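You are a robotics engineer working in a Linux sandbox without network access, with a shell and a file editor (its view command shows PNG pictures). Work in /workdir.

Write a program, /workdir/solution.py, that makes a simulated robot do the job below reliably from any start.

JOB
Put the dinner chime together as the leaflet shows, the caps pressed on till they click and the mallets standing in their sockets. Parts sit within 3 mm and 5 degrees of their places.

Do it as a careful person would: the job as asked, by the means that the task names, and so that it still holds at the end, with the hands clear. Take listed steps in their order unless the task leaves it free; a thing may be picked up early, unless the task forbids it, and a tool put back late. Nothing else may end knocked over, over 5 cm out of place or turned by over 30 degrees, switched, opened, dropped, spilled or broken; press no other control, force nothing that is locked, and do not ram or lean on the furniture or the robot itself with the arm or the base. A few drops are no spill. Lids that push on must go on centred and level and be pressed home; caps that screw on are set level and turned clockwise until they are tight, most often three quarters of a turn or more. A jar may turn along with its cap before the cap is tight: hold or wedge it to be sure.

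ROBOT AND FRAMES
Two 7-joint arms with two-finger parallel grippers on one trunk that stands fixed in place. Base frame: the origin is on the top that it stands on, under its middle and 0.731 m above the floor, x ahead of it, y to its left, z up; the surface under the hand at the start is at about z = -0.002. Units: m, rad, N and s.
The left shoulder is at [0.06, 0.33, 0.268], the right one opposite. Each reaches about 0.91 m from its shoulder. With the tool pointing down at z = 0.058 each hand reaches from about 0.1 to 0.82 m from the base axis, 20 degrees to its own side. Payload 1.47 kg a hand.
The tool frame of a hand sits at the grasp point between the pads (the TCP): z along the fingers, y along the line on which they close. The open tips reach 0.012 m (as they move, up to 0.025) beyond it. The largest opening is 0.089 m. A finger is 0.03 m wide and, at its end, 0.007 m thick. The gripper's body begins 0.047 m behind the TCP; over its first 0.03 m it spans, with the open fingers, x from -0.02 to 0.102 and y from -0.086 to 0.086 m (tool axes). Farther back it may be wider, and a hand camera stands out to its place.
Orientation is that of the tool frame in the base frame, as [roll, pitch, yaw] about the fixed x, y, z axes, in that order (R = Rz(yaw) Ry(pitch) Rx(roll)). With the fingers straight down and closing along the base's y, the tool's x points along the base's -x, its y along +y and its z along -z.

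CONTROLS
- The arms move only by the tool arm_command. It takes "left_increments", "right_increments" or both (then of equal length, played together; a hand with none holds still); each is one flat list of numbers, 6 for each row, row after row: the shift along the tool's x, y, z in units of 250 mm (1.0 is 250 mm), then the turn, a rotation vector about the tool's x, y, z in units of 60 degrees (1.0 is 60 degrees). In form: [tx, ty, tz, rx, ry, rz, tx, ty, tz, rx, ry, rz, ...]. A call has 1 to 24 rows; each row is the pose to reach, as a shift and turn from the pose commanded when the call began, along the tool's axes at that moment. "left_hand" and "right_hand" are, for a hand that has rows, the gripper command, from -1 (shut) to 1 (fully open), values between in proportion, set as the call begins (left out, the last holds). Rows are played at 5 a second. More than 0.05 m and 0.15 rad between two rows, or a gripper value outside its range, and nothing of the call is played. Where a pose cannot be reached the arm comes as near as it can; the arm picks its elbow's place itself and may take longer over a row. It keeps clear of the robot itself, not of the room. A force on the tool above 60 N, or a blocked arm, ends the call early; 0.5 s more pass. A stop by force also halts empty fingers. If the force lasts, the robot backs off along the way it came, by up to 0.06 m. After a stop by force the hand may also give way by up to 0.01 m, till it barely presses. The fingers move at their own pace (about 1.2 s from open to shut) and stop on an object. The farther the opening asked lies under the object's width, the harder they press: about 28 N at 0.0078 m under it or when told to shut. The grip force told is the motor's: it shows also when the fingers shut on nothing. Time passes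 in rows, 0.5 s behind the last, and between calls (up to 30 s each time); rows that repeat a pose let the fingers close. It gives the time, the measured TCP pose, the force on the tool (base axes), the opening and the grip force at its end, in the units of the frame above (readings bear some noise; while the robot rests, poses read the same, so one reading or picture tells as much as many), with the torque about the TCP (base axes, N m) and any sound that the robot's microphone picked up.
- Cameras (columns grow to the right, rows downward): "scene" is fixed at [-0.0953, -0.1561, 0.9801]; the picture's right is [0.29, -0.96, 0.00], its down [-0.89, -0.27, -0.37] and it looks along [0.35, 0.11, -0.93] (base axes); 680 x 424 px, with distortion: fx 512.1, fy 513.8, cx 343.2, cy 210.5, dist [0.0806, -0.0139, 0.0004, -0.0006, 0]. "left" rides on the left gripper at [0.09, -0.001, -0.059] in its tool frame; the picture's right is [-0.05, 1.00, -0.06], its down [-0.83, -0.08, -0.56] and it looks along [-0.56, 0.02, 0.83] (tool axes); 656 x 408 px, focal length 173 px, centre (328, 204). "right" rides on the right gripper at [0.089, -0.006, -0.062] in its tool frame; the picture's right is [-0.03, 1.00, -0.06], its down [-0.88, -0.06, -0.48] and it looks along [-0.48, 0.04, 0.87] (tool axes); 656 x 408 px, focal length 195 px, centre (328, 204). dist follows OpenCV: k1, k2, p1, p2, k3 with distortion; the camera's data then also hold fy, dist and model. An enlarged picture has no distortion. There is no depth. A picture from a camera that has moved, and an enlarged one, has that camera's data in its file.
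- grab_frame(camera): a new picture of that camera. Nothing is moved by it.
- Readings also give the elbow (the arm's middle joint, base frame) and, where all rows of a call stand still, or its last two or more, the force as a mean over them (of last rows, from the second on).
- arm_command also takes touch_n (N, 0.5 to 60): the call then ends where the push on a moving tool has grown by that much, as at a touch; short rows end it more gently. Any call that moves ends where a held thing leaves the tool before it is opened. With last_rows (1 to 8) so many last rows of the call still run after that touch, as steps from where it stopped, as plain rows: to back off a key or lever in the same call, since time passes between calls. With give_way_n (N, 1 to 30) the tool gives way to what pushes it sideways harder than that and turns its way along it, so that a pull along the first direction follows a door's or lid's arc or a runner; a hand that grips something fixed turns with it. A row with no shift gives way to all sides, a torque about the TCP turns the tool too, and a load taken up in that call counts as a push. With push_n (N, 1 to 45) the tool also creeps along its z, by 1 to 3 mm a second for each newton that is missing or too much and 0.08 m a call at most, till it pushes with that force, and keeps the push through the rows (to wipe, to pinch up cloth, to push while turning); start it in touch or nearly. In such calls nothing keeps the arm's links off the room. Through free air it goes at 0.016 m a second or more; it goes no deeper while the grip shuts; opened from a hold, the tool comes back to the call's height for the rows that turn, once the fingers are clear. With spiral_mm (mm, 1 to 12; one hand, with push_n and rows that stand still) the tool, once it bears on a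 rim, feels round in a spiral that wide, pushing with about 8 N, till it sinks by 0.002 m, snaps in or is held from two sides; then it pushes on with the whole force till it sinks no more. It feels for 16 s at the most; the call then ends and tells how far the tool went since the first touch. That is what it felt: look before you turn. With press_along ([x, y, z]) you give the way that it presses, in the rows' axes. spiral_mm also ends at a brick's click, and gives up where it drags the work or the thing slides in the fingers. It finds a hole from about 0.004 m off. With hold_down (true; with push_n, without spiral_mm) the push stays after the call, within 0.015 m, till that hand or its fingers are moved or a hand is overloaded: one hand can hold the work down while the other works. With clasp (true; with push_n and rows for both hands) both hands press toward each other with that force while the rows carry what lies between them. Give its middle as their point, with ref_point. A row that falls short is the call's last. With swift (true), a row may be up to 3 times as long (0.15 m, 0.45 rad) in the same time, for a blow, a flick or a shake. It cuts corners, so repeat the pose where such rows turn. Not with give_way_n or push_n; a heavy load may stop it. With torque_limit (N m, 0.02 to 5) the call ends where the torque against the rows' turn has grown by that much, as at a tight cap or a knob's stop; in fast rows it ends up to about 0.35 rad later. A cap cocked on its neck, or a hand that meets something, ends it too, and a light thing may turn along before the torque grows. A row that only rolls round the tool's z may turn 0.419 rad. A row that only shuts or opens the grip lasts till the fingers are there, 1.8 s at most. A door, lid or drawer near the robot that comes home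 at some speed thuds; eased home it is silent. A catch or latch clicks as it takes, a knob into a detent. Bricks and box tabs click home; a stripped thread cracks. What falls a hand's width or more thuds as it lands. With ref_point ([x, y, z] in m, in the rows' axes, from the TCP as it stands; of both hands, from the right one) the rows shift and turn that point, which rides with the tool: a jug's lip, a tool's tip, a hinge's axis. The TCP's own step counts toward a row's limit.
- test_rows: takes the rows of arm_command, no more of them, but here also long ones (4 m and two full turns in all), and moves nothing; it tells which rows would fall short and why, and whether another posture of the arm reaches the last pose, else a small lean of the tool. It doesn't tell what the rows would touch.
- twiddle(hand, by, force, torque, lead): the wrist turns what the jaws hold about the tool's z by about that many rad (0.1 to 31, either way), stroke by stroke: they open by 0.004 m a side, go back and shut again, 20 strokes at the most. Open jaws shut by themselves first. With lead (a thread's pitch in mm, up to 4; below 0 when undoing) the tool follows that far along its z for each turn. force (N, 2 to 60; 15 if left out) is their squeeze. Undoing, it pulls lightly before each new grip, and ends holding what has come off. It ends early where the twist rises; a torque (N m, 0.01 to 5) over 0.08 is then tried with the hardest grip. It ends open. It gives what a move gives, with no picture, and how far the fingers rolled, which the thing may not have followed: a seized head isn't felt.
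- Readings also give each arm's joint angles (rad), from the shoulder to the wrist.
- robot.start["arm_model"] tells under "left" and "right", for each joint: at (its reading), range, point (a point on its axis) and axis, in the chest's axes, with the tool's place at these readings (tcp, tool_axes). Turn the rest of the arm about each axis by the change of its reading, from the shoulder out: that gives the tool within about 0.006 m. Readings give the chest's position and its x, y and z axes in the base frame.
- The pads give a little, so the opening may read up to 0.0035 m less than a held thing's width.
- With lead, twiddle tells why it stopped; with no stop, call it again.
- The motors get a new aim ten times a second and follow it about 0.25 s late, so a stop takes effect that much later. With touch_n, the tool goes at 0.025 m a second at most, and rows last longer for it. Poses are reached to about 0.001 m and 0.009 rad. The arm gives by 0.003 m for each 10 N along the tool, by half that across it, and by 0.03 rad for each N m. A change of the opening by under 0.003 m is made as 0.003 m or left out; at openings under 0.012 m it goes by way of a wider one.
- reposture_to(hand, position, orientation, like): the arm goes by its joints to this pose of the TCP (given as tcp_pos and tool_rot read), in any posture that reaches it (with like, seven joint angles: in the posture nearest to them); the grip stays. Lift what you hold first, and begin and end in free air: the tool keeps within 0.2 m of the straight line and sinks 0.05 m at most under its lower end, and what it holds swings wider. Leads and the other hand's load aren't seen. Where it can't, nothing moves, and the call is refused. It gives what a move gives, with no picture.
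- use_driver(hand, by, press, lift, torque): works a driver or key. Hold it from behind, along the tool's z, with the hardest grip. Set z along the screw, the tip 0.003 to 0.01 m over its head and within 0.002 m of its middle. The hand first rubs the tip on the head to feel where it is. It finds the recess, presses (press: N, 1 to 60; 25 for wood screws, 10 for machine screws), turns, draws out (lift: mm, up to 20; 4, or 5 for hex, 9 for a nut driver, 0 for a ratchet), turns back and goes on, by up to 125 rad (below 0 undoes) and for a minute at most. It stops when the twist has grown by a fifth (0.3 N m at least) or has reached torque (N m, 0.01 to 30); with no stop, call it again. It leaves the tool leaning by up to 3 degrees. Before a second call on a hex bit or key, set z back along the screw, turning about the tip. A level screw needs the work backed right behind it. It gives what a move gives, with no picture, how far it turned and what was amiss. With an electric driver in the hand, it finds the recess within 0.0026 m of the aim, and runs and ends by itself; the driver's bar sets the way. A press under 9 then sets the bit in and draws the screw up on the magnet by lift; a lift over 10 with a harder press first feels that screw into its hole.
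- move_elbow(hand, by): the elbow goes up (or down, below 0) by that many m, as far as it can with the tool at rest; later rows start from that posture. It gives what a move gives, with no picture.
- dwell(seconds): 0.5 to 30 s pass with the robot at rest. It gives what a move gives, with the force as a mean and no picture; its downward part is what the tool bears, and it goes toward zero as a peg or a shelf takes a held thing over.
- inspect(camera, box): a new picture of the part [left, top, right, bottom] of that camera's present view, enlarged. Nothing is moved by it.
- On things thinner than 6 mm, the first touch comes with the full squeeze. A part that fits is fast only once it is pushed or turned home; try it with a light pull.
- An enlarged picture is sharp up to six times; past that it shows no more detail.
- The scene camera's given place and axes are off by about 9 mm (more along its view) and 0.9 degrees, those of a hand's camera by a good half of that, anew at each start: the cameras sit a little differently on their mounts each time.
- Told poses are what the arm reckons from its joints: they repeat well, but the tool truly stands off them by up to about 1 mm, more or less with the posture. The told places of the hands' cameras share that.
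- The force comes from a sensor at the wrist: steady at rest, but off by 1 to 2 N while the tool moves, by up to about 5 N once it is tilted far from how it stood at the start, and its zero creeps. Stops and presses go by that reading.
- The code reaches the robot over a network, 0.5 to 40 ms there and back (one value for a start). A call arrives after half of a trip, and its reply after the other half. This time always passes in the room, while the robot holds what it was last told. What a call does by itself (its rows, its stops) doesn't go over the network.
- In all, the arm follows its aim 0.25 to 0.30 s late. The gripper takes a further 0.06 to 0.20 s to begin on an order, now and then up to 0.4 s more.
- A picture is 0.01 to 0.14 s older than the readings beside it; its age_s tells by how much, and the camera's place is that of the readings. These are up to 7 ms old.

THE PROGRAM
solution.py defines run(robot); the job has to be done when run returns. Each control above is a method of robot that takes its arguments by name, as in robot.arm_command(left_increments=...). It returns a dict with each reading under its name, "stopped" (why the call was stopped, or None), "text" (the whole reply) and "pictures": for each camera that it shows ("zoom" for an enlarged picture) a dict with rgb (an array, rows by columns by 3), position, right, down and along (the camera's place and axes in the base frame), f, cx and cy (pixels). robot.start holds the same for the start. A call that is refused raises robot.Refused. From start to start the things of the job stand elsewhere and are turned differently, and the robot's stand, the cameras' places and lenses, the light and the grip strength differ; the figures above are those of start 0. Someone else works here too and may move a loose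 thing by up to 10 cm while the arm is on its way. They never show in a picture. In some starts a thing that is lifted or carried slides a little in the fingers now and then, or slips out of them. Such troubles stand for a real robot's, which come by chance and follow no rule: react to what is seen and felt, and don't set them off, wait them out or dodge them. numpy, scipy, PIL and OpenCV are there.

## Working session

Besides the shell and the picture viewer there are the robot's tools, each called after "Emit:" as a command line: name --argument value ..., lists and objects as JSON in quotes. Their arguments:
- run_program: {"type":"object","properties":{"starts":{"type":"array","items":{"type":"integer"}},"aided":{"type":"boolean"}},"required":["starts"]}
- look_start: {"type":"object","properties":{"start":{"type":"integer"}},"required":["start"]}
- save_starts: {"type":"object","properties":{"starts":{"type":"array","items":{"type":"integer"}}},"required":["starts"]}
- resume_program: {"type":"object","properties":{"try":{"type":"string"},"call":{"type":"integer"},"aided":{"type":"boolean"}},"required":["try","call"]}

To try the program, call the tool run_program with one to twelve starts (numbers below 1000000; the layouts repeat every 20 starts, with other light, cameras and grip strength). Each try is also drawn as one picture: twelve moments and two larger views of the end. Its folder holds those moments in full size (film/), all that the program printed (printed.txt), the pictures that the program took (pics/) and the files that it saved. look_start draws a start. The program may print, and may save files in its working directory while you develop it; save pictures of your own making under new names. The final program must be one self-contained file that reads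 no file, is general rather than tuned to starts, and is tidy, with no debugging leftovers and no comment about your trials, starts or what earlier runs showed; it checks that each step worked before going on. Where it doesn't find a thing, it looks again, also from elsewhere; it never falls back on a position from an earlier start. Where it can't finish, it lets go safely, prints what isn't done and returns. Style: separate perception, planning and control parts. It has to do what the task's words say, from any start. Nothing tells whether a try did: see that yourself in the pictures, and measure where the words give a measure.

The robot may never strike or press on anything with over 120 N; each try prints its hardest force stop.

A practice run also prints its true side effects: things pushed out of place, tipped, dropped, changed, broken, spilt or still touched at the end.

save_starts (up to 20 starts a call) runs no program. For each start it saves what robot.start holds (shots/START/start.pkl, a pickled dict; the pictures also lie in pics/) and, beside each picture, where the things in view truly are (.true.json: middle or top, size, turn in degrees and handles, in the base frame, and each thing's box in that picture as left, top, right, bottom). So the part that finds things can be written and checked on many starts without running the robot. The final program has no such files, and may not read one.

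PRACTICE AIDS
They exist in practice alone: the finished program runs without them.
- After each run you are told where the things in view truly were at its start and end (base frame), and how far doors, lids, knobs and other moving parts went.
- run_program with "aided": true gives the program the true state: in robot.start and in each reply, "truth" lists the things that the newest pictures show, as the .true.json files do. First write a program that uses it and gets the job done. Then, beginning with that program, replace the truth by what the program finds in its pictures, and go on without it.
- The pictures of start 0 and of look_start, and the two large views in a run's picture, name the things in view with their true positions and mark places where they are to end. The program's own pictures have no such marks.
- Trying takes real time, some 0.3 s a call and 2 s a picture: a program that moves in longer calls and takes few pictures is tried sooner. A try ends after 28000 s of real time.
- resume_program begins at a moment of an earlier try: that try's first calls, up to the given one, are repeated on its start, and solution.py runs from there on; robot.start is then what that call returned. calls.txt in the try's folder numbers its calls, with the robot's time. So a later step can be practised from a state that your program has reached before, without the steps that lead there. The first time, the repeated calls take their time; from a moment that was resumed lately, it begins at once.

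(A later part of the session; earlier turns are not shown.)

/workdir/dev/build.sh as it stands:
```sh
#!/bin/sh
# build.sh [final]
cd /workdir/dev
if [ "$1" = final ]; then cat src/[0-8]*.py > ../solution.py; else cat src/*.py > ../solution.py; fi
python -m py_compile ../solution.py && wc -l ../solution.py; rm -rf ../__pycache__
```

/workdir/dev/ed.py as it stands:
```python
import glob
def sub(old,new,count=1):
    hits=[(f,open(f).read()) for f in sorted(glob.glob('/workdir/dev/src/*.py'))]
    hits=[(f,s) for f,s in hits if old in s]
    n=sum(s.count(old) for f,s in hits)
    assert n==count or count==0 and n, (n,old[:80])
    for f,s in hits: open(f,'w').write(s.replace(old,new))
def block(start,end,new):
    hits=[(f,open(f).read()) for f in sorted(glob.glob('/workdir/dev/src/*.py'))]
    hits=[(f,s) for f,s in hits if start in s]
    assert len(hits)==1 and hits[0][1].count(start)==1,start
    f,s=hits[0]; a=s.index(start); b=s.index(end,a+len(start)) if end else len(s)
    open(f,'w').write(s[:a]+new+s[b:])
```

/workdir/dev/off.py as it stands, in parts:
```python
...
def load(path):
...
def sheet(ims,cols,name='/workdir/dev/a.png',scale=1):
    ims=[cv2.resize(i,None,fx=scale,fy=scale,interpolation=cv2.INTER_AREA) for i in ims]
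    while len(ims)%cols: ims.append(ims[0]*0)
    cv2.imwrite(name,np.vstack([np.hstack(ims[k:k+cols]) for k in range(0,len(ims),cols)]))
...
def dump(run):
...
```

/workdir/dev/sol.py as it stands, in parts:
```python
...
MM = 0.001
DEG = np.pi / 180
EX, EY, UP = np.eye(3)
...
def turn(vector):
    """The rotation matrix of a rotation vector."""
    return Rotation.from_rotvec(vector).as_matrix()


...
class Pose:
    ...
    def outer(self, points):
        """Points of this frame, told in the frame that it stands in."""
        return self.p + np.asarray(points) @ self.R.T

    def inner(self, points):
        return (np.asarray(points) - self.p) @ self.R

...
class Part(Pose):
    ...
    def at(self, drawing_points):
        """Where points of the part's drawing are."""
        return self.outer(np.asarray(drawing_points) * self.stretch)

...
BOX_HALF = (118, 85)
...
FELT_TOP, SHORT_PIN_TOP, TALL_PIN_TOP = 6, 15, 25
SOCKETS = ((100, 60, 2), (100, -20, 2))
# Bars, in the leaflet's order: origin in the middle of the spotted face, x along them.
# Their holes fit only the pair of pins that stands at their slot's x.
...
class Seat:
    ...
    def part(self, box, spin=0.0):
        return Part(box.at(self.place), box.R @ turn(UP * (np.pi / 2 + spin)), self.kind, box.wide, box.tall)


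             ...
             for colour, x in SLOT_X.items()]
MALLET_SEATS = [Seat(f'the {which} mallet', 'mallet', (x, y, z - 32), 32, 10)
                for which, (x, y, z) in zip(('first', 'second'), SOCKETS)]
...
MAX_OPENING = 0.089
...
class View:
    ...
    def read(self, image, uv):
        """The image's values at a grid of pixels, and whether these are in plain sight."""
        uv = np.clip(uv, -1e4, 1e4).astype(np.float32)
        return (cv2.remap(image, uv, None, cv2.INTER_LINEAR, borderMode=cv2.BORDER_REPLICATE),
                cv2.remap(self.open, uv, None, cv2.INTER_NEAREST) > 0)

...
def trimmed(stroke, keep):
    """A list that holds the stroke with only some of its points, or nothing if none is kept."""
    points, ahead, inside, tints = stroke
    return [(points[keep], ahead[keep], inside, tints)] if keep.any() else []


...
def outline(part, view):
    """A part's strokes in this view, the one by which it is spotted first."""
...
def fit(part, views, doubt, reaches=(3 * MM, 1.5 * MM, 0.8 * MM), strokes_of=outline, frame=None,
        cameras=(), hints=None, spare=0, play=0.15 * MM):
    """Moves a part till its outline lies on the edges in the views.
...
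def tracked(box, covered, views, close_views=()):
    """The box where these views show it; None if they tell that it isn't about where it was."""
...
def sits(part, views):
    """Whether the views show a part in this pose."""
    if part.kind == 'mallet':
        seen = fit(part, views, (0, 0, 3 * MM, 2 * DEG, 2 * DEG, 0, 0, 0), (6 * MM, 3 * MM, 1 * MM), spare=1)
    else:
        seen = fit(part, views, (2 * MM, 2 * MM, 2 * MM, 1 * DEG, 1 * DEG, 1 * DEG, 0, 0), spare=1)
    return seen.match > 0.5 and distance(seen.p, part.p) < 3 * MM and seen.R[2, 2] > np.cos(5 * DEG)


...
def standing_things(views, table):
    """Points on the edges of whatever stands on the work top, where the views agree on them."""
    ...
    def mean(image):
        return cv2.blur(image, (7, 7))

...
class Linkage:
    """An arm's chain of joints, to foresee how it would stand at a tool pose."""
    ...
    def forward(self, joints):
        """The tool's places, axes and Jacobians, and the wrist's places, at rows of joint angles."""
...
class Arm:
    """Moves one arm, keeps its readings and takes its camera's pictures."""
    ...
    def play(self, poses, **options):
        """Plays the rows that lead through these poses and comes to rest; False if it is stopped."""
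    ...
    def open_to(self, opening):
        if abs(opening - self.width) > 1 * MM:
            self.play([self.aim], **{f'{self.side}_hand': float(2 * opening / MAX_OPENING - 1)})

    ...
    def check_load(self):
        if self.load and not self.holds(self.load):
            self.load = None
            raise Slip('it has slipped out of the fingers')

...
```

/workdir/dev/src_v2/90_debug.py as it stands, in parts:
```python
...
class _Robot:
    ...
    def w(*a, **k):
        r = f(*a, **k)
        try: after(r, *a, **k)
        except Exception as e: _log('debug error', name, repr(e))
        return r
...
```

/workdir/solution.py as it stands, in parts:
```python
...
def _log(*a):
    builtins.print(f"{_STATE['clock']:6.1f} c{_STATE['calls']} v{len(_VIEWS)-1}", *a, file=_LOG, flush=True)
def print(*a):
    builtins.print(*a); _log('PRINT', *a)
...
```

View /workdir/dev/a.png

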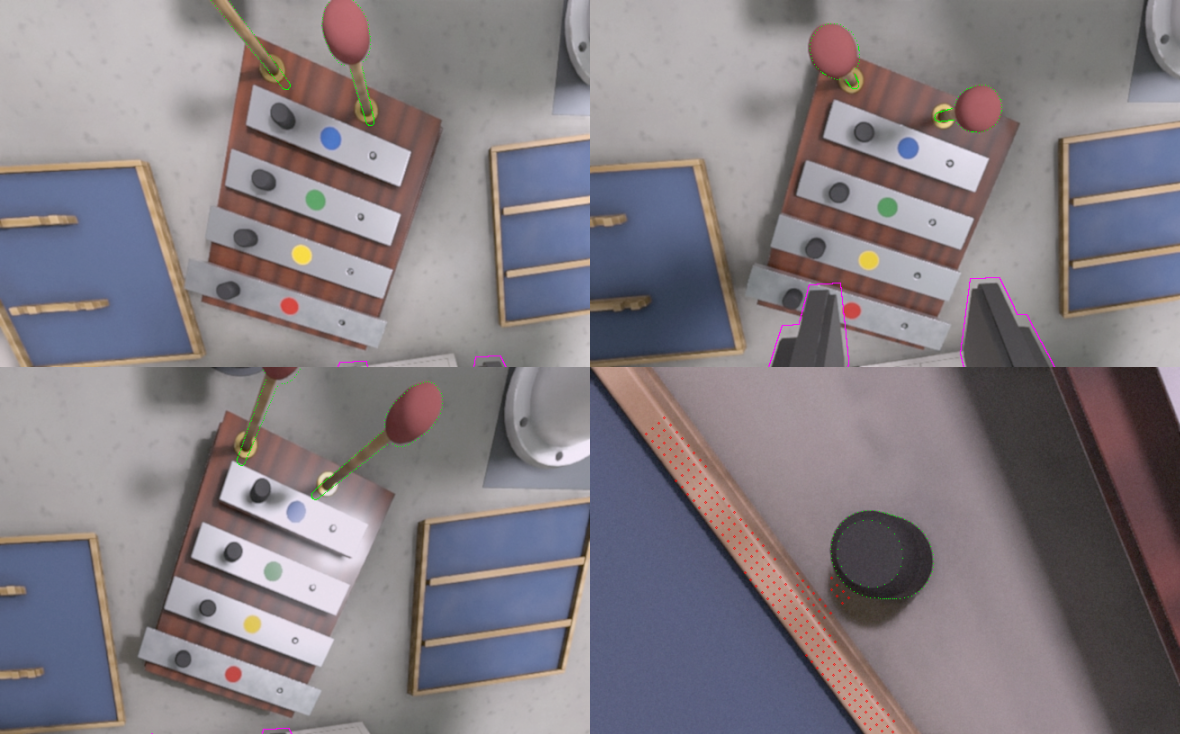

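```bash
cd /workdir/dev && cat > e32.py <<'EOF'
from ed import *
sub('''    """Whether the views show a part in this pose."""
    if part.kind == 'mallet':
        seen = fit(part, views, (0, 0, 3 * MM, 2 * DEG, 2 * DEG, 0, 0, 0), (6 * MM, 3 * MM, 1 * MM), spare=1)
''','''    """Whether the views show a part in this pose on the box."""
    def above_socket(mallet, view):
        return [rest for stroke in outline(mallet, view) for rest in trimmed(stroke, stroke[0][:, 2] > SOCKET_DEPTH)]

    if part.kind == 'mallet':
        seen = fit(part, views, (0, 0, 3 * MM, 2 * DEG, 2 * DEG, 0, 0, 0), (6 * MM, 3 * MM, 1 * MM),
                   above_socket, spare=1)
''')
sub('''SOCKETS = ((100, 60, 2), (100, -20, 2))
''','''SOCKETS, SOCKET_DEPTH = ((100, 60, 2), (100, -20, 2)), 32
''')
sub('''(x, y, z - 32), 32, 10)''','''(x, y, z - SOCKET_DEPTH), SOCKET_DEPTH, 10)''')
EOF
python e32.py; cat > t32.py <<'EOF'
from off import *
import sol,re
_f=sol.fit; last=[None]
def f(*a,**k):
    last[0]=_f(*a,**k); return last[0]
sol.fit=f
for run in sorted(glob.glob('/workdir/runs/02[023]_*')):
    run=run.split('/')[-1]; L=open(f'../runs/{run}/log.txt').read(); m=re.search(r' v(\d+)  sits \w+ mallet',L)
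    if not m: continue
    d,cams,V=dump(run); k=int(m[1]); vs=[V[k-2],V[k-1],V[k]]; box=tracked(vs[0].box,vs[0].covered,vs); out=[]
    for s in MALLET_SEATS:
        p=s.part(box); r=sits(p,vs); out.append(f'{r} m{last[0].match:.2f} dz{(last[0].p-p.p)[2]*1000:.1f} tilt{np.degrees(np.arccos(last[0].R[2,2])):.1f}')
    print(run,out)
EOF
python t32.py
cat > harness.py <<'EOF'


# ---- practice harness: opens the fingers during a carry (never part of the final file) ----
_DROPS = dict(rng=None, left=None)
_DROP_KINDS = KINDS
_move0 = Arm.move
def _move(s, *poses):
    if _DROPS['rng'] is None:
        _DROPS['rng'] = np.random.default_rng(int(s.robot.start['pictures']['left']['rgb'].sum()))
        _DROPS['left'] = list(_DROP_KINDS)
    rng = _DROPS['rng']
    if s.load and len(poses) > 6 and s.load.kind in _DROPS['left'] and rng.random() < 0.7:
        _DROPS['left'].remove(s.load.kind)
        k = int(rng.integers(2, len(poses) - 2))
        _log('HARNESS drop', s.load.kind, k, len(poses))
        s.play(list(poses[:k]))
        s.play(list(poses[k:k + 3]), **{f'{s.side}_hand': float(2 * (s.width + 0.006) / MAX_OPENING - 1)})
        if s.load.kind == 'mallet': s.open_to(0.035)
        s.open_to(0)
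        s.check_load()
        poses = poses[k + 2:]
    return _move0(s, *poses)
Arm.move = _move
EOF
cat > buildh.sh <<'EOF'
#!/bin/sh
cd /workdir/dev; ./build.sh; sed "s/= KINDS/= $1/" harness.py >> ../solution.py
EOF
chmod +x buildh.sh; ./buildh.sh "['red','blue','cap','cap','cap','mallet','mallet']"
```

```text
020_start8 ['True m0.76 dz-0.0 tilt0.1', 'True m0.76 dz-0.2 tilt1.3']
022_start10 ['True m0.82 dz-0.3 tilt0.2', 'True m0.83 dz-0.3 tilt2.6']
022_start12 ['True m0.76 dz-0.5 tilt2.0', 'True m0.82 dz0.2 tilt2.1']
022_start9 ['True m0.80 dz-0.4 tilt0.1', 'True m0.79 dz-0.4 tilt0.9']
023_start11 ['True m0.81 dz1.4 tilt0.1', 'True m0.82 dz-0.2 tilt0.2']
023_start13 ['True m0.73 dz-0.3 tilt1.8', 'True m0.83 dz0.4 tilt0.6']
023_start14 ['True m0.87 dz0.7 tilt1.6', 'True m0.84 dz0.3 tilt2.2']
023_start15 ['True m0.86 dz0.1 tilt2.2', 'True m0.80 dz-0.1 tilt2.1']
023_start16 ['True m0.86 dz-0.2 tilt0.3', 'True m0.93 dz-0.1 tilt0.1']
023_start18 ['True m0.82 dz0.8 tilt1.8', 'True m0.81 dz-0.5 tilt1.7']
023_start19 ['True m0.85 dz0.4 tilt2.0', 'True m0.81 dz0.3 tilt0.2']
023_start7 ['True m0.81 dz-0.2 tilt2.3', 'True m0.81 dz-0.0 tilt0.3']
2134 ../solution.py
```

Emit:
run_program --starts '[102,104,105]' --aided true

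```text
start 102: the program ran to its end; ended at 1590 s after 1053 calls; force stops 0; side effects: none; picture: runs/024_start102/film.png
truly, at the start (base frame, m): chime box middle [0.338, 0.044, 0.026], turned -84.0 degrees; red spot tone bar middle [0.304, 0.413, 0.009], turned -80.0 degrees; yellow spot tone bar middle [0.338, 0.351, 0.009], turned 90.0 degrees; green spot tone bar middle [0.322, 0.304, 0.009], turned -88.0 degrees; blue spot tone bar middle [0.324, 0.256, 0.009], turned 99.0 degrees; chime mallet middle [0.352, -0.219, 0.011], turned -81.0 degrees; chime mallet middle [0.359, -0.27, 0.011], turned -81.0 degrees; bar cap middle [0.198, -0.088, 0.0], turned -15.0 degrees; bar cap middle [0.314, -0.169, 0.006], turned 74.0 degrees; bar cap middle [0.329, -0.106, 0.0], turned 61.0 degrees; bar cap middle [0.429, -0.166, 0.006], turned 14.0 degrees; mallet tray middle [0.358, -0.219, 0.002], turned -81.0 degrees; leaflet middle [0.557, 0.107, 0.117], turned -88.0 degrees; bar tray middle [0.321, 0.329, -0.001], turned -88.0 degrees; yellow t-shirt middle [0.486, -0.445, 0.026], its own corners (two of the hem, then the upper outer ends) [[0.479, -0.37, -0.003], [0.489, -0.438, -0.003], [0.395, -0.495, -0.003], [0.557, -0.39, -0.003]], the middle of its top edge [0.468, -0.525, 0.001], 20% lying open; clothes basket middle [0.477, -0.443, 0.029], turned -178.0 degrees
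truly, at the end (base frame, m): chime box middle [0.338, 0.044, 0.026], turned -84.0 degrees; red spot tone bar middle [0.329, 0.128, 0.045], turned -83.0 degrees; yellow spot tone bar middle [0.335, 0.079, 0.045], turned 96.0 degrees; green spot tone bar middle [0.34, 0.03, 0.045], turned -84.0 degrees; blue spot tone bar middle [0.346, -0.019, 0.045], turned 96.0 degrees; chime mallet middle [0.352, -0.219, 0.011], turned -81.0 degrees; chime mallet middle [0.359, -0.27, 0.011], turned -81.0 degrees; bar cap middle [0.378, 0.084, 0.058], turned -111.0 degrees; bar cap middle [0.342, 0.053, 0.043], turned 12.0 degrees; bar cap middle [0.378, 0.133, 0.058], turned 68.0 degrees; bar cap middle [0.396, 0.061, 0.044], turned -20.0 degrees; bar tray middle [0.321, 0.329, -0.001], turned -88.0 degrees; yellow t-shirt middle [0.486, -0.445, 0.026], its own corners (two of the hem, then the upper outer ends) [[0.479, -0.37, -0.003], [0.489, -0.438, -0.003], [0.395, -0.495, -0.003], [0.557, -0.39, -0.003]], the middle of its top edge [0.468, -0.525, 0.001], 20% lying open; clothes basket middle [0.477, -0.443, 0.029], turned -178.0 degrees; mallet tray middle [0.358, -0.219, 0.002], turned -81.0 degrees; leaflet middle [0.566, 0.108, 0.117], turned -89.0 degrees
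While fitting the red bar: it has slipped out of the fingers.
While fitting the red bar: the hand met something on its way down.
While fitting the cap of the red bar: it has slipped out of the fingers.
While fitting the cap of the yellow bar: it has slipped out of the fingers.
While fitting the cap of the yellow bar: it has slipped out of the fingers.
While fitting the cap of the yellow bar: it is no longer where it was seen.
While fitting the cap of the green bar: it is not to be found.
While fitting the cap of the green bar: it is not to be found.
While fitting the cap of the green bar: it is not to be found.
While fitting the cap of the green bar: it is not to be found.
While fitting the cap of the green bar: it is no longer where it was seen.
While fitting the cap of the green bar: it is not to be found.
While fitting the cap of the green bar: it is not to be found.
While fitting the cap of the green bar: it is not to be found.
Stopping: fitting the cap of the green bar has failed 8 times.
Not done: the cap of the green bar is not in its place; the cap of the blue bar is not in its place; the first mallet is not in its place; the second mallet is not in its place.
clock 1590 calls 1053 views 322 cpu 181

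start 104: the program ran to its end; ended at 1684 s after 1103 calls; force stops 0; side effects: none; picture: runs/024_start104/film.png
truly, at the start (base frame, m): chime box middle [0.275, 0.001, 0.03], turned 9.0 degrees; red spot tone bar middle [0.32, 0.243, 0.017], turned 95.0 degrees; yellow spot tone bar middle [0.316, 0.291, 0.017], turned 93.0 degrees; green spot tone bar middle [0.313, 0.343, 0.017], turned 92.0 degrees; blue spot tone bar middle [0.326, 0.197, 0.017], turned -81.0 degrees; chime mallet middle [0.318, -0.256, 0.018], turned -91.0 degrees; chime mallet middle [0.317, -0.307, 0.018], turned -91.0 degrees; bar cap middle [0.203, -0.184, 0.007], turned 39.0 degrees; bar cap middle [0.205, -0.137, 0.007], turned -143.0 degrees; bar cap middle [0.245, -0.227, 0.012], turned -99.0 degrees; bar cap middle [0.405, -0.207, 0.012], turned -10.0 degrees; leaflet middle [0.552, 0.008, 0.114], turned -88.0 degrees; mallet tray middle [0.324, -0.257, 0.01], turned -91.0 degrees; bar tray middle [0.318, 0.267, 0.007], turned -85.0 degrees; yellow t-shirt middle [0.464, -0.457, 0.032], its own corners (two of the hem, then the upper outer ends) [[0.457, -0.384, 0.005], [0.466, -0.451, 0.005], [0.374, -0.506, 0.004], [0.533, -0.404, 0.004]], the middle of its top edge [0.445, -0.535, 0.008], 20% lying open; clothes basket middle [0.455, -0.455, 0.034], turned -178.0 degrees
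truly, at the end (base frame, m): chime box middle [0.275, 0.002, 0.03], turned 9.0 degrees; red spot tone bar middle [0.194, -0.011, 0.046], turned 9.0 degrees; yellow spot tone bar middle [0.241, -0.003, 0.046], turned 9.0 degrees; green spot tone bar middle [0.288, 0.004, 0.046], turned 9.0 degrees; blue spot tone bar middle [0.335, 0.012, 0.046], turned -171.0 degrees; chime mallet middle [0.319, -0.257, 0.018], turned -91.0 degrees; chime mallet middle [0.316, -0.313, 0.021], turned -96.0 degrees; bar cap middle [0.25, -0.293, 0.013], turned 56.0 degrees; bar cap middle [0.186, 0.036, 0.058], turned -103.0 degrees; bar cap middle [0.263, 0.026, 0.045], turned 106.0 degrees; bar cap middle [0.234, 0.038, 0.058], turned 32.0 degrees; yellow t-shirt middle [0.464, -0.457, 0.032], its own corners (two of the hem, then the upper outer ends) [[0.457, -0.384, 0.005], [0.466, -0.451, 0.005], [0.374, -0.506, 0.004], [0.533, -0.404, 0.004]], the middle of its top edge [0.445, -0.535, 0.008], 20% lying open; clothes basket middle [0.455, -0.455, 0.034], turned -178.0 degrees; bar tray middle [0.318, 0.267, 0.007], turned -85.0 degrees; mallet tray middle [0.325, -0.258, 0.01], turned -91.0 degrees
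While fitting the red bar: it has slipped out of the fingers.
While fitting the blue bar: it has slipped out of the fingers.
While fitting the cap of the red bar: it has slipped out of the fingers.
While fitting the cap of the yellow bar: it has slipped out of the fingers.
While fitting the cap of the yellow bar: it has slipped out of the fingers.
While fitting the cap of the yellow bar: the fingers did not get round it.
While fitting the cap of the yellow bar: the fingers did not get round it.
While fitting the cap of the green bar: the fingers did not get round it.
While fitting the cap of the green bar: the fingers did not get round it.
While fitting the cap of the green bar: the fingers did not get round it.
While fitting the cap of the green bar: the fingers did not get round it.
While fitting the cap of the green bar: the fingers did not get round it.
While fitting the cap of the green bar: the fingers did not get round it.
While fitting the cap of the green bar: the fingers did not get round it.
While fitting the cap of the green bar: the fingers did not get round it.
Stopping: fitting the cap of the green bar has failed 8 times.
Not done: the cap of the green bar is not in its place; the cap of the blue bar is not in its place; the first mallet is not in its place; the second mallet is not in its place.
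clock 1684 calls 1103 views 274 cpu 151

start 105: the program ran to its end; ended at 1400 s after 955 calls; force stops 0; side effects: none; picture: runs/024_start105/film.png
truly, at the start (base frame, m): chime box middle [0.263, -0.069, 0.021], turned -88.0 degrees; red spot tone bar middle [0.285, 0.221, 0.006], turned 103.0 degrees; yellow spot tone bar middle [0.313, 0.169, 0.006], turned 103.0 degrees; green spot tone bar middle [0.295, 0.311, 0.006], turned 102.0 degrees; blue spot tone bar middle [0.276, 0.263, 0.006], turned 104.0 degrees; chime mallet middle [0.316, -0.285, 0.008], turned -86.0 degrees; chime mallet middle [0.319, -0.335, 0.008], turned -86.0 degrees; bar cap middle [0.243, -0.259, 0.003], turned -179.0 degrees; bar cap middle [0.185, -0.248, -0.003], turned 123.0 degrees; bar cap middle [0.335, -0.246, 0.003], turned -122.0 degrees; bar cap middle [0.373, -0.245, 0.003], turned -107.0 degrees; leaflet middle [0.54, -0.002, 0.107], turned -86.0 degrees; mallet tray middle [0.322, -0.285, 0.0], turned -86.0 degrees; yellow t-shirt middle [0.464, -0.491, 0.023], its own corners (two of the hem, then the upper outer ends) [[0.454, -0.418, -0.005], [0.466, -0.485, -0.005], [0.375, -0.543, -0.005], [0.531, -0.436, -0.005]], the middle of its top edge [0.447, -0.571, -0.001], 20% lying open; clothes basket middle [0.455, -0.489, 0.028], turned -176.0 degrees; bar tray middle [0.297, 0.24, -0.004], turned -77.0 degrees
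truly, at the end (base frame, m): chime box middle [0.263, -0.069, 0.021], turned -88.0 degrees; red spot tone bar middle [0.26, 0.013, 0.038], turned 93.0 degrees; yellow spot tone bar middle [0.262, -0.034, 0.038], turned 92.0 degrees; green spot tone bar middle [0.264, -0.082, 0.038], turned 92.0 degrees; blue spot tone bar middle [0.266, -0.129, 0.038], turned 92.0 degrees; chime mallet middle [0.316, -0.285, 0.008], turned -86.0 degrees; chime mallet middle [0.319, -0.335, 0.008], turned -86.0 degrees; bar cap middle [0.304, -0.032, 0.05], turned -137.0 degrees; bar cap middle [0.307, 0.015, 0.05], turned -98.0 degrees; bar cap middle [0.301, -0.08, 0.05], turned -66.0 degrees; yellow t-shirt middle [0.464, -0.491, 0.023], its own corners (two of the hem, then the upper outer ends) [[0.454, -0.418, -0.005], [0.466, -0.485, -0.005], [0.375, -0.543, -0.005], [0.531, -0.436, -0.005]], the middle of its top edge [0.447, -0.571, -0.001], 20% lying open; mallet tray middle [0.322, -0.285, 0.0], turned -86.0 degrees; clothes basket middle [0.455, -0.489, 0.028], turned -176.0 degrees; bar tray middle [0.297, 0.24, -0.004], turned -77.0 degrees; leaflet middle [0.466, 0.822, 0.361], turned -86.0 degrees
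While fitting the red bar: it has slipped out of the fingers.
While fitting the cap of the red bar: it has slipped out of the fingers.
While fitting the cap of the red bar: it has slipped out of the fingers.
While fitting the cap of the blue bar: it is not to be found.
While fitting the cap of the blue bar: it is not to be found.
While fitting the cap of the blue bar: the left arm was stopped on its way.
While fitting the cap of the blue bar: it is not to be found.
While fitting the cap of the blue bar: it is not to be found.
While fitting the cap of the blue bar: it is not to be found.
While fitting the cap of the blue bar: it is not to be found.
While fitting the cap of the blue bar: it is not to be found.
Stopping: fitting the cap of the blue bar has failed 8 times.
Not done: the cap of the blue bar is not in its place; the first mallet is not in its place; the second mallet is not in its place.
clock 1400 calls 955 views 295 cpu 167
```

```bash
cd /workdir/dev && grep -v "short:" ../runs/024_start105/log.txt | sed 's/  */ /g' | cut -c1-170 | grep -B5 "stopped on its way"; grep -v "short:" ../runs/024_start102/log.txt | sed 's/  */ /g' | cut -c1-170 | grep -B8 "met something"; cat > t33.py <<'EOF'
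from off import *
import re
def leaf(run,d):
    c=d['clutter']; T=[t for e in d['views'][:60] for t in e['truth'] or [] if t['name']=='leaflet']
    if not T: return 'no truth'
    t=T[0]; P=Pose(np.array(t['centre']),turn(UP*t['yaw']*DEG)); hi=c[c[:,2]>.17]; top=t['centre'][2]+t['size'][2]/2
    if not len(hi): return 'NO SHEET'
    q=P.inner(c[abs(c[:,2]-top)<.002]); q2=P.inner(c[abs(c[:,2]-.18)<.002]); sl=(q[:,1].mean()-q2[:,1].mean())/(top-.18)
    return f"size {t['size']} model x {q[:,0].min():.3f} {q[:,0].max():.3f} y at top {q[:,1].min():.3f} {q[:,1].max():.3f} foot {q[:,1].mean()-sl*t['size'][2]:.3f} lean {np.degrees(np.arctan(sl)):.0f}"
if __name__=='__main__':
  for run in sorted(glob.glob('/workdir/runs/02[0234]_*')):
    run=run.split('/')[-1]; d=pickle.load(open(f'../runs/{run}/dump.pkl','rb')); print(run,leaf(run,d))
EOF
python t33.py
```

```text
 895.0 c605 v169 ROUND [360. 120. 0.] []
 895.0 c606 v169 choose left cost7.0 rank0 [263.2 457.3 250.7] h180 tilt-20 roll0 top251 q[ 0.4 0.2 0.1 1.7 0.2 1.4 -2.3]
 908.4 c613 v172 ROUND [200. 360. 0.] []
 908.4 c614 v172 choose left cost1.7 rank0 [442. 455.6 245.5] h100 tilt14 roll0 top251 q[-0.2 -0.6 -0.2 2.4 -0.2 1.6 -0.3]
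 920.0 c620 v174 reply stopped in row 6 (left hand): the arm was blocked; the commanded pose is now the measured one {}
 920.0 c620 v174 PRINT While fitting the cap of the blue bar: the left arm was stopped on its way.
 173.1 c121 v38 PRINT While fitting the red bar: it has slipped out of the fingers.
 173.1 c122 v38 choose left cost2.6 rank0 [453.1 230.7 245.5] h80 tilt14 roll0 top245 q[-0. -0.3 0.6 2.7 0.3 0.7 0.5]
 183.4 c129 v41 ROUND [340.7 159.4 100.7] ['red m0.99 at[345. 186.7 -0.1] err[-0. 0.8 -0. ] tilt0.8/180 dyaw-0.1']
 183.4 c130 v41 choose left cost1.0 rank0 [424.2 260. 112.8] h80 tilt14 roll0 top245 q[ 0.5 -0.2 -0.3 2.2 0.2 1.1 -1.7]
 193.9 c136 v44 examine red m0.95 at[344.9 186.8 -0.2] err[-0.1 0.7 -0.2] tilt0.6/180 dyaw-0.1
 193.9 c136 v44 tight 19.0
 193.9 c137 v44 choose left cost76.5 rank0 [436.3 180.5 20. ] h176 tilt-12 roll1 top227 q[ 0.5 -0.1 -0.5 2.5 0.3 0.8 -1.9]
 206.8 c141 v44 feel True of-62.2 z86.6 w36.0 F[0.1 0.1 0. ]
 207.9 c142 v44 PRINT While fitting the red bar: the hand met something on its way down.
020_start1 size [0.418, 0.211, 0.302] model x -0.231 0.057 y at top 0.085 0.092 foot -0.116 lean 34
020_start8 size [0.411, 0.189, 0.26] model x -0.220 0.227 y at top 0.056 0.065 foot -0.102 lean 32
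022_start10 size [0.479, 0.196, 0.275] model x -0.244 0.275 y at top 0.060 0.070 foot -0.106 lean 32
022_start11 size [0.407, 0.168, 0.259] model x -0.232 0.287 y at top 0.053 0.064 foot -0.090 lean 30
022_start12 size [0.399, 0.173, 0.234] model x -0.221 0.220 y at top 0.044 0.044 foot -0.092 lean 30
022_start9 size [0.378, 0.185, 0.254] model x -0.214 0.215 y at top 0.047 0.056 foot -0.098 lean 30
023_start11 size [0.407, 0.168, 0.259] model x -0.232 0.287 y at top 0.053 0.064 foot -0.090 lean 30
023_start13 size [0.415, 0.191, 0.241] model x -0.235 0.293 y at top 0.056 0.065 foot -0.102 lean 34
023_start14 size [0.436, 0.203, 0.27] model x -0.145 0.275 y at top 0.064 0.065 foot -0.104 lean 32/workdir/dev/t33.py:8: RuntimeWarning: Mean of empty slice.
  q=P.inner(c[abs(c[:,2]-top)<.002]); q2=P.inner(c[abs(c[:,2]-.18)<.002]); sl=(q[:,1].mean()-q2[:,1].mean())/(top-.18)
numpy/_core/_methods.py:144: RuntimeWarning: invalid value encountered in scalar divide
  ret = ret.dtype.type(ret / rcount)
Traceback (most recent call last):
  File "/workdir/dev/t33.py", line 12, in <module>
    run=run.split('/')[-1]; d=pickle.load(open(f'../runs/{run}/dump.pkl','rb')); print(run,leaf(run,d))
                                                                                           ~~~~^^^^^^^
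  File "/workdir/dev/t33.py", line 9, in leaf
    return f"size {t['size']} model x {q[:,0].min():.3f} {q[:,0].max():.3f} y at top {q[:,1].min():.3f} {q[:,1].max():.3f} foot {q[:,1].mean()-sl*t['size'][2]:.3f} lean {np.degrees(np.arctan(sl)):.0f}"
                                       ~~~~~~~~~~^^
ValueError: zero-size array to reduction operation minimum which has no identity
```

View /workdir/runs/024_start105/film.png

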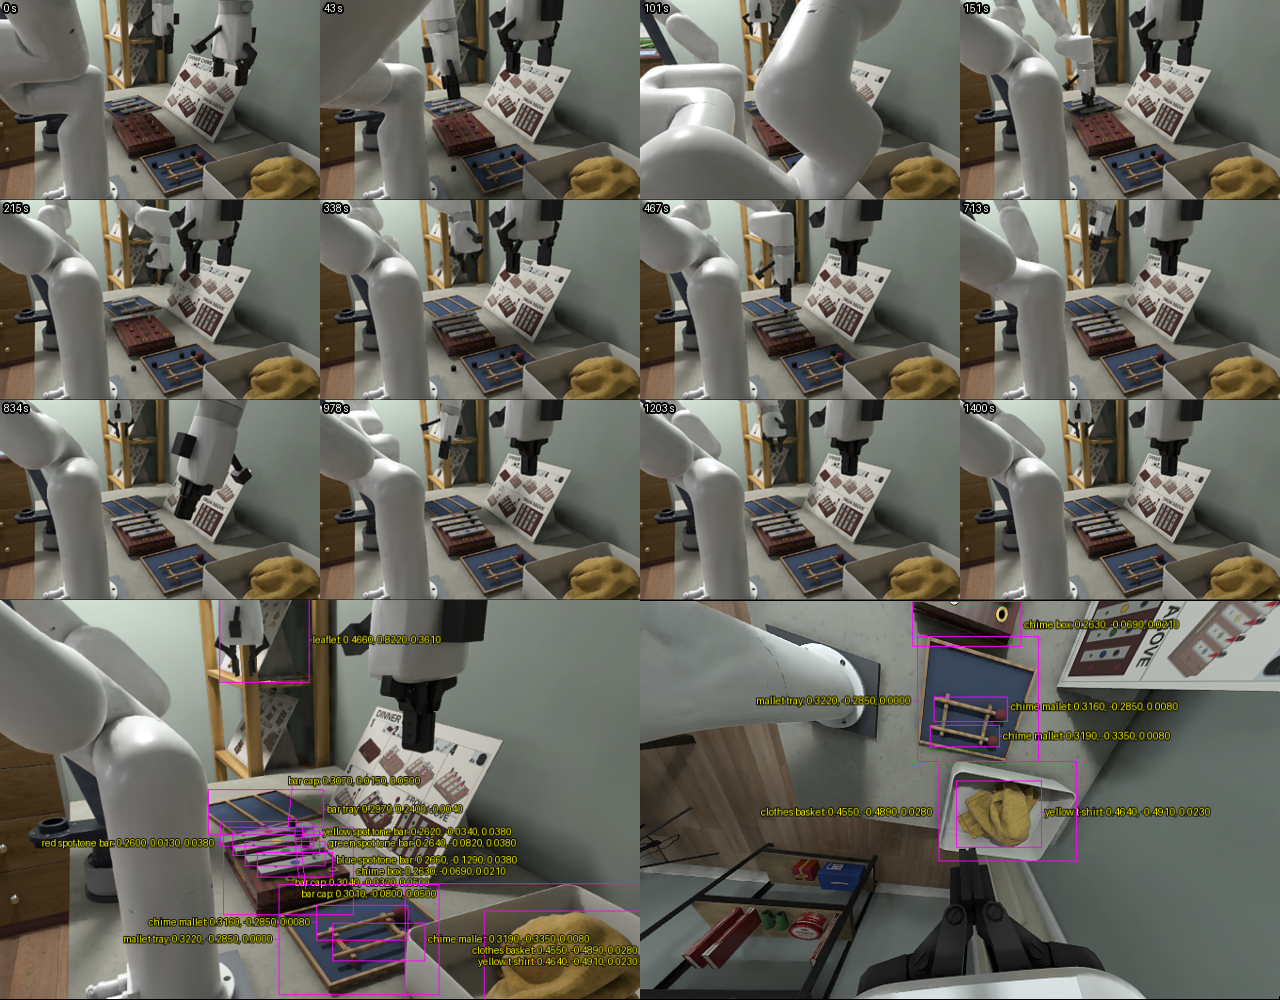

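```bash
cd /workdir/dev && sed -i "s/if t\['name'\]=='leaflet'\]/if t['name']=='leaflet' and t['centre'][1]<.5]/" t33.py && python t33.py 2>&1 | tail -8; cat > t34.py <<'EOF'
from off import *
for run in ('024_start105',):
    d,cams,V=dump(run); st=pickle.load(open('/workdir/shots/1/start.pkl','rb')); chest=Pose(np.array(st['chest position']),np.transpose(st['chest axes']))
    L={s:Linkage(st['arm_model'][s],chest) for s in ('left','right')}
    for k,e in enumerate(d['views'][:176]):
        t=Pose(*e['tool']); fl=t.outer((0,0,-.28)); w=L[e['side']].forward(e['joints'][None])[3][0]
        if max(abs(fl[1]),abs(w[1]))>.45 or fl[0]>.55: print(k,e['side'],t.p,'flange',fl,'wrist',w)
    print({(t['name'],tuple(t['centre']),tuple(t['size']),t['yaw']) for e in d['views'] for t in e['truth'] or [] if t['centre'][1]>.5})
    print([ (k,t['centre']) for k,e in enumerate(d['views']) for t in e['truth'] or [] if t['name']=='bar cap' and k>100 and t['centre'][2]<.04][-3:])
EOF
python t34.py; grep -E "HARNESS|ROUND|HANDED|SET DOWN|NUDGED|SEATED" ../runs/024_start105/log.txt | sed 's/  */ /g' | cut -c1-150 | head -22
```

```text
023_start15 size [0.368, 0.184, 0.258] model x -0.212 0.208 y at top 0.061 0.062 foot -0.100 lean 32
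023_start16 size [0.404, 0.183, 0.271] model x -0.223 0.227 y at top 0.050 0.052 foot -0.092 lean 28
023_start18 size [0.451, 0.191, 0.283] model x 0.096 0.297 y at top 0.056 0.059 foot -0.107 lean 30
023_start19 size [0.455, 0.205, 0.298] model x -0.223 0.260 y at top 0.084 0.094 foot -0.113 lean 34
023_start7 size [0.399, 0.184, 0.262] model x -0.220 0.224 y at top 0.042 0.050 foot -0.091 lean 28
024_start102 size [0.399, 0.179, 0.249] model x -0.229 0.224 y at top 0.052 0.052 foot -0.091 lean 30
024_start104 size [0.373, 0.18, 0.229] model x -0.193 0.209 y at top 0.068 0.069 foot -0.098 lean 36
024_start105 size [0.394, 0.171, 0.233] model x -0.221 0.220 y at top 0.062 0.064 foot -0.099 lean 35
25 right [ 0.358 -0.439  0.233] flange [ 0.352 -0.515  0.502] wrist [ 0.291 -0.548  0.457]
26 right [ 0.358 -0.439  0.233] flange [ 0.352 -0.515  0.502] wrist [ 0.291 -0.548  0.457]
27 right [ 0.276 -0.335  0.234] flange [ 0.321 -0.398  0.503] wrist [ 0.274 -0.454  0.463]
28 right [ 0.276 -0.335  0.234] flange [ 0.321 -0.398  0.503] wrist [ 0.274 -0.454  0.463]
31 left [0.36  0.423 0.248] flange [0.353 0.499 0.517] wrist [0.286 0.458 0.492]
32 left [0.36  0.423 0.248] flange [0.353 0.499 0.517] wrist [0.286 0.458 0.492]
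54 left [0.285 0.404 0.125] flange [0.319 0.461 0.397] wrist [0.244 0.431 0.379]
104 right [ 0.242 -0.457  0.246] flange [ 0.338 -0.456  0.509] wrist [ 0.257 -0.438  0.504]
107 right [ 0.439 -0.471  0.23 ] flange [ 0.427 -0.538  0.502] wrist [ 0.359 -0.499  0.474]
109 right [ 0.256 -0.438  0.231] flange [ 0.244 -0.504  0.503] wrist [ 0.171 -0.478  0.471]
124 left [0.263 0.457 0.251] flange [0.359 0.457 0.514] wrist [0.279 0.437 0.507]
125 left [0.259 0.423 0.246] flange [0.248 0.489 0.518] wrist [0.186 0.44  0.493]
127 left [0.442 0.456 0.245] flange [0.43  0.522 0.517] wrist [0.366 0.476 0.491]
128 right [ 0.242 -0.456  0.247] flange [ 0.338 -0.455  0.51 ] wrist [ 0.257 -0.435  0.504]
131 right [ 0.439 -0.471  0.231] flange [ 0.428 -0.538  0.502] wrist [ 0.361 -0.497  0.475]
133 right [ 0.256 -0.438  0.231] flange [ 0.243 -0.506  0.502] wrist [ 0.172 -0.477  0.472]
148 left [0.262 0.457 0.251] flange [0.358 0.456 0.514] wrist [0.283 0.423 0.506]
149 left [0.259 0.423 0.245] flange [0.246 0.491 0.517] wrist [0.179 0.452 0.49 ]
151 left [0.442 0.456 0.245] flange [0.43  0.522 0.517] wrist [0.363 0.48  0.49 ]
152 right [ 0.242 -0.456  0.247] flange [ 0.338 -0.455  0.51 ] wrist [ 0.258 -0.434  0.503]
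155 right [ 0.438 -0.471  0.231] flange [ 0.427 -0.538  0.502] wrist [ 0.36  -0.496  0.476]
157 right [ 0.255 -0.438  0.231] flange [ 0.243 -0.506  0.503] wrist [ 0.172 -0.474  0.473]
172 left [0.262 0.457 0.251] flange [0.358 0.457 0.514] wrist [0.278 0.434 0.508]
173 left [0.259 0.424 0.246] flange [0.247 0.489 0.518] wrist [0.174 0.468 0.486]
175 right [ 0.242 -0.457  0.247] flange [ 0.339 -0.456  0.51 ] wrist [ 0.26  -0.432  0.503]
{('leaflet', (0.466, 0.822, 0.361), (0.394, 0.171, 0.233), -86.0)}
[(292, [0.314, -0.055, 0.036]), (293, [0.314, -0.055, 0.036]), (294, [0.314, -0.055, 0.036])]
 154.9 c112 v38 HARNESS drop red 4 13
 167.2 c122 v41 ROUND [290.5 106.8 92. ] ['red m1.00 at[291. 194.8 9. ] err[ 0. -0.1 -0.6] tilt1.8/0 dyaw-0.1']
 206.7 c146 v47 SEATED the red bar
 242.8 c170 v53 SEATED the yellow bar
 284.0 c196 v59 SEATED the green bar
 328.3 c223 v65 SEATED the blue bar
 376.0 c253 v72 HARNESS drop cap 10 16
 397.0 c266 v75 ROUND [312.4 18. 95.6] ['cap m0.97 at[ 334.2 -244.7 2.1] err[-0.8 1.3 -0.9] tilt0.0/0', 'cap m0.96 at[ 241.8 -257.9 1.6] err[-1.2 1.1 
 431.3 c286 v79 HARNESS drop cap 12 15
 453.0 c299 v82 ROUND [308.6 14.9 93.1] ['cap m1.00 at[307.6 15.4 51.2] err[0.6 0.4 0.2] tilt0.0/0', 'cap m0.95 at[ 373.7 -244.9 2.2] err[ 0.7 0.1 -0.
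 486.1 c323 v88 SEATED the cap of the red bar
 554.2 c367 v95 SEATED the cap of the yellow bar
 611.7 c405 v102 SEATED the cap of the green bar
 646.2 c432 v106 ROUND [ 200. -360. 0.] []
 657.8 c440 v109 ROUND [ 360. -360. 0.] []
 669.1 c448 v112 ROUND [ 200. -120. 0.] []
 678.3 c455 v115 ROUND [ 360. -120. 0.] []
 693.4 c465 v118 ROUND [200. 120. 0.] []
 702.1 c472 v121 ROUND [360. 120. 0.] []
 715.2 c480 v124 ROUND [200. 360. 0.] []
 727.2 c489 v127 ROUND [360. 360. 0.] []
 741.8 c499 v130 ROUND [ 200. -360. 0.] []
```

```bash
cd /workdir/dev && cat > t35.py <<'EOF'
from off import *
import re,os
out={}
for run in sorted(glob.glob('/workdir/runs/02[0234]_*'))+sorted(glob.glob('/workdir/runs/01[78]_*')):
    run=run.split('/')[-1]; d,cams,V=dump(run); L=open(f'../runs/{run}/log.txt').read()
    k=int(re.search(r'v(\d+) survey left',L)[1]); ks=[j for j in range(k+1) if abs(d['views'][j]['f']-cams[d['views'][j]['side']].f)<1e-6]
    ks=[j for j in ks if j+1 not in ks or j==k][-10:]
    box=V[k].box; table=box.at((0,0,-44))[2]
    pts=standing_things([V[j] for j in ks],table); pts=pts[(abs(box.inner(pts) / box.stretch)[:, :2] > np.add(BOX_HALF, 25)).any(1)]
    t=[t for e in d['views'][:60] for t in e['truth'] or [] if t['name']=='leaflet' and t['centre'][1]<.5][0]
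    out[run]=(pts,table,box.wide,t)
pickle.dump(out,open('leaf.pkl','wb'))
EOF
python t35.py; cat > t36.py <<'EOF'
from off import *
ims=[]
for run,(pts,table,wide,t) in pickle.load(open('leaf.pkl','rb')).items():
    P=Pose(np.array(t['centre']),turn(UP*t['yaw']*DEG)); q=P.inner(pts); im=np.zeros((130,300,3),np.uint8)
    on=abs((q[:,1]+t['size'][1]/2)-(q[:,2]+t['size'][2]/2)*.6)<.025
    for p,o in zip(q,on):
        if o: cv2.circle(im,(int(150+p[0]*350),int(75-p[2]*350)),0,(0,255,0))
    w,h=t['size'][0]/2*350,t['size'][2]/2*350; cv2.rectangle(im,(int(150-w),int(75-h)),(int(150+w),int(75+h)),(0,0,255))
    cv2.putText(im,f"{run} {t['size'][0]/wide:.3f} x{t['centre'][0]}",(2,12),0,.4,(255,255,255)); ims.append(im)
sheet(ims,4)
EOF
python t36.py
```

```text
(no output)
```

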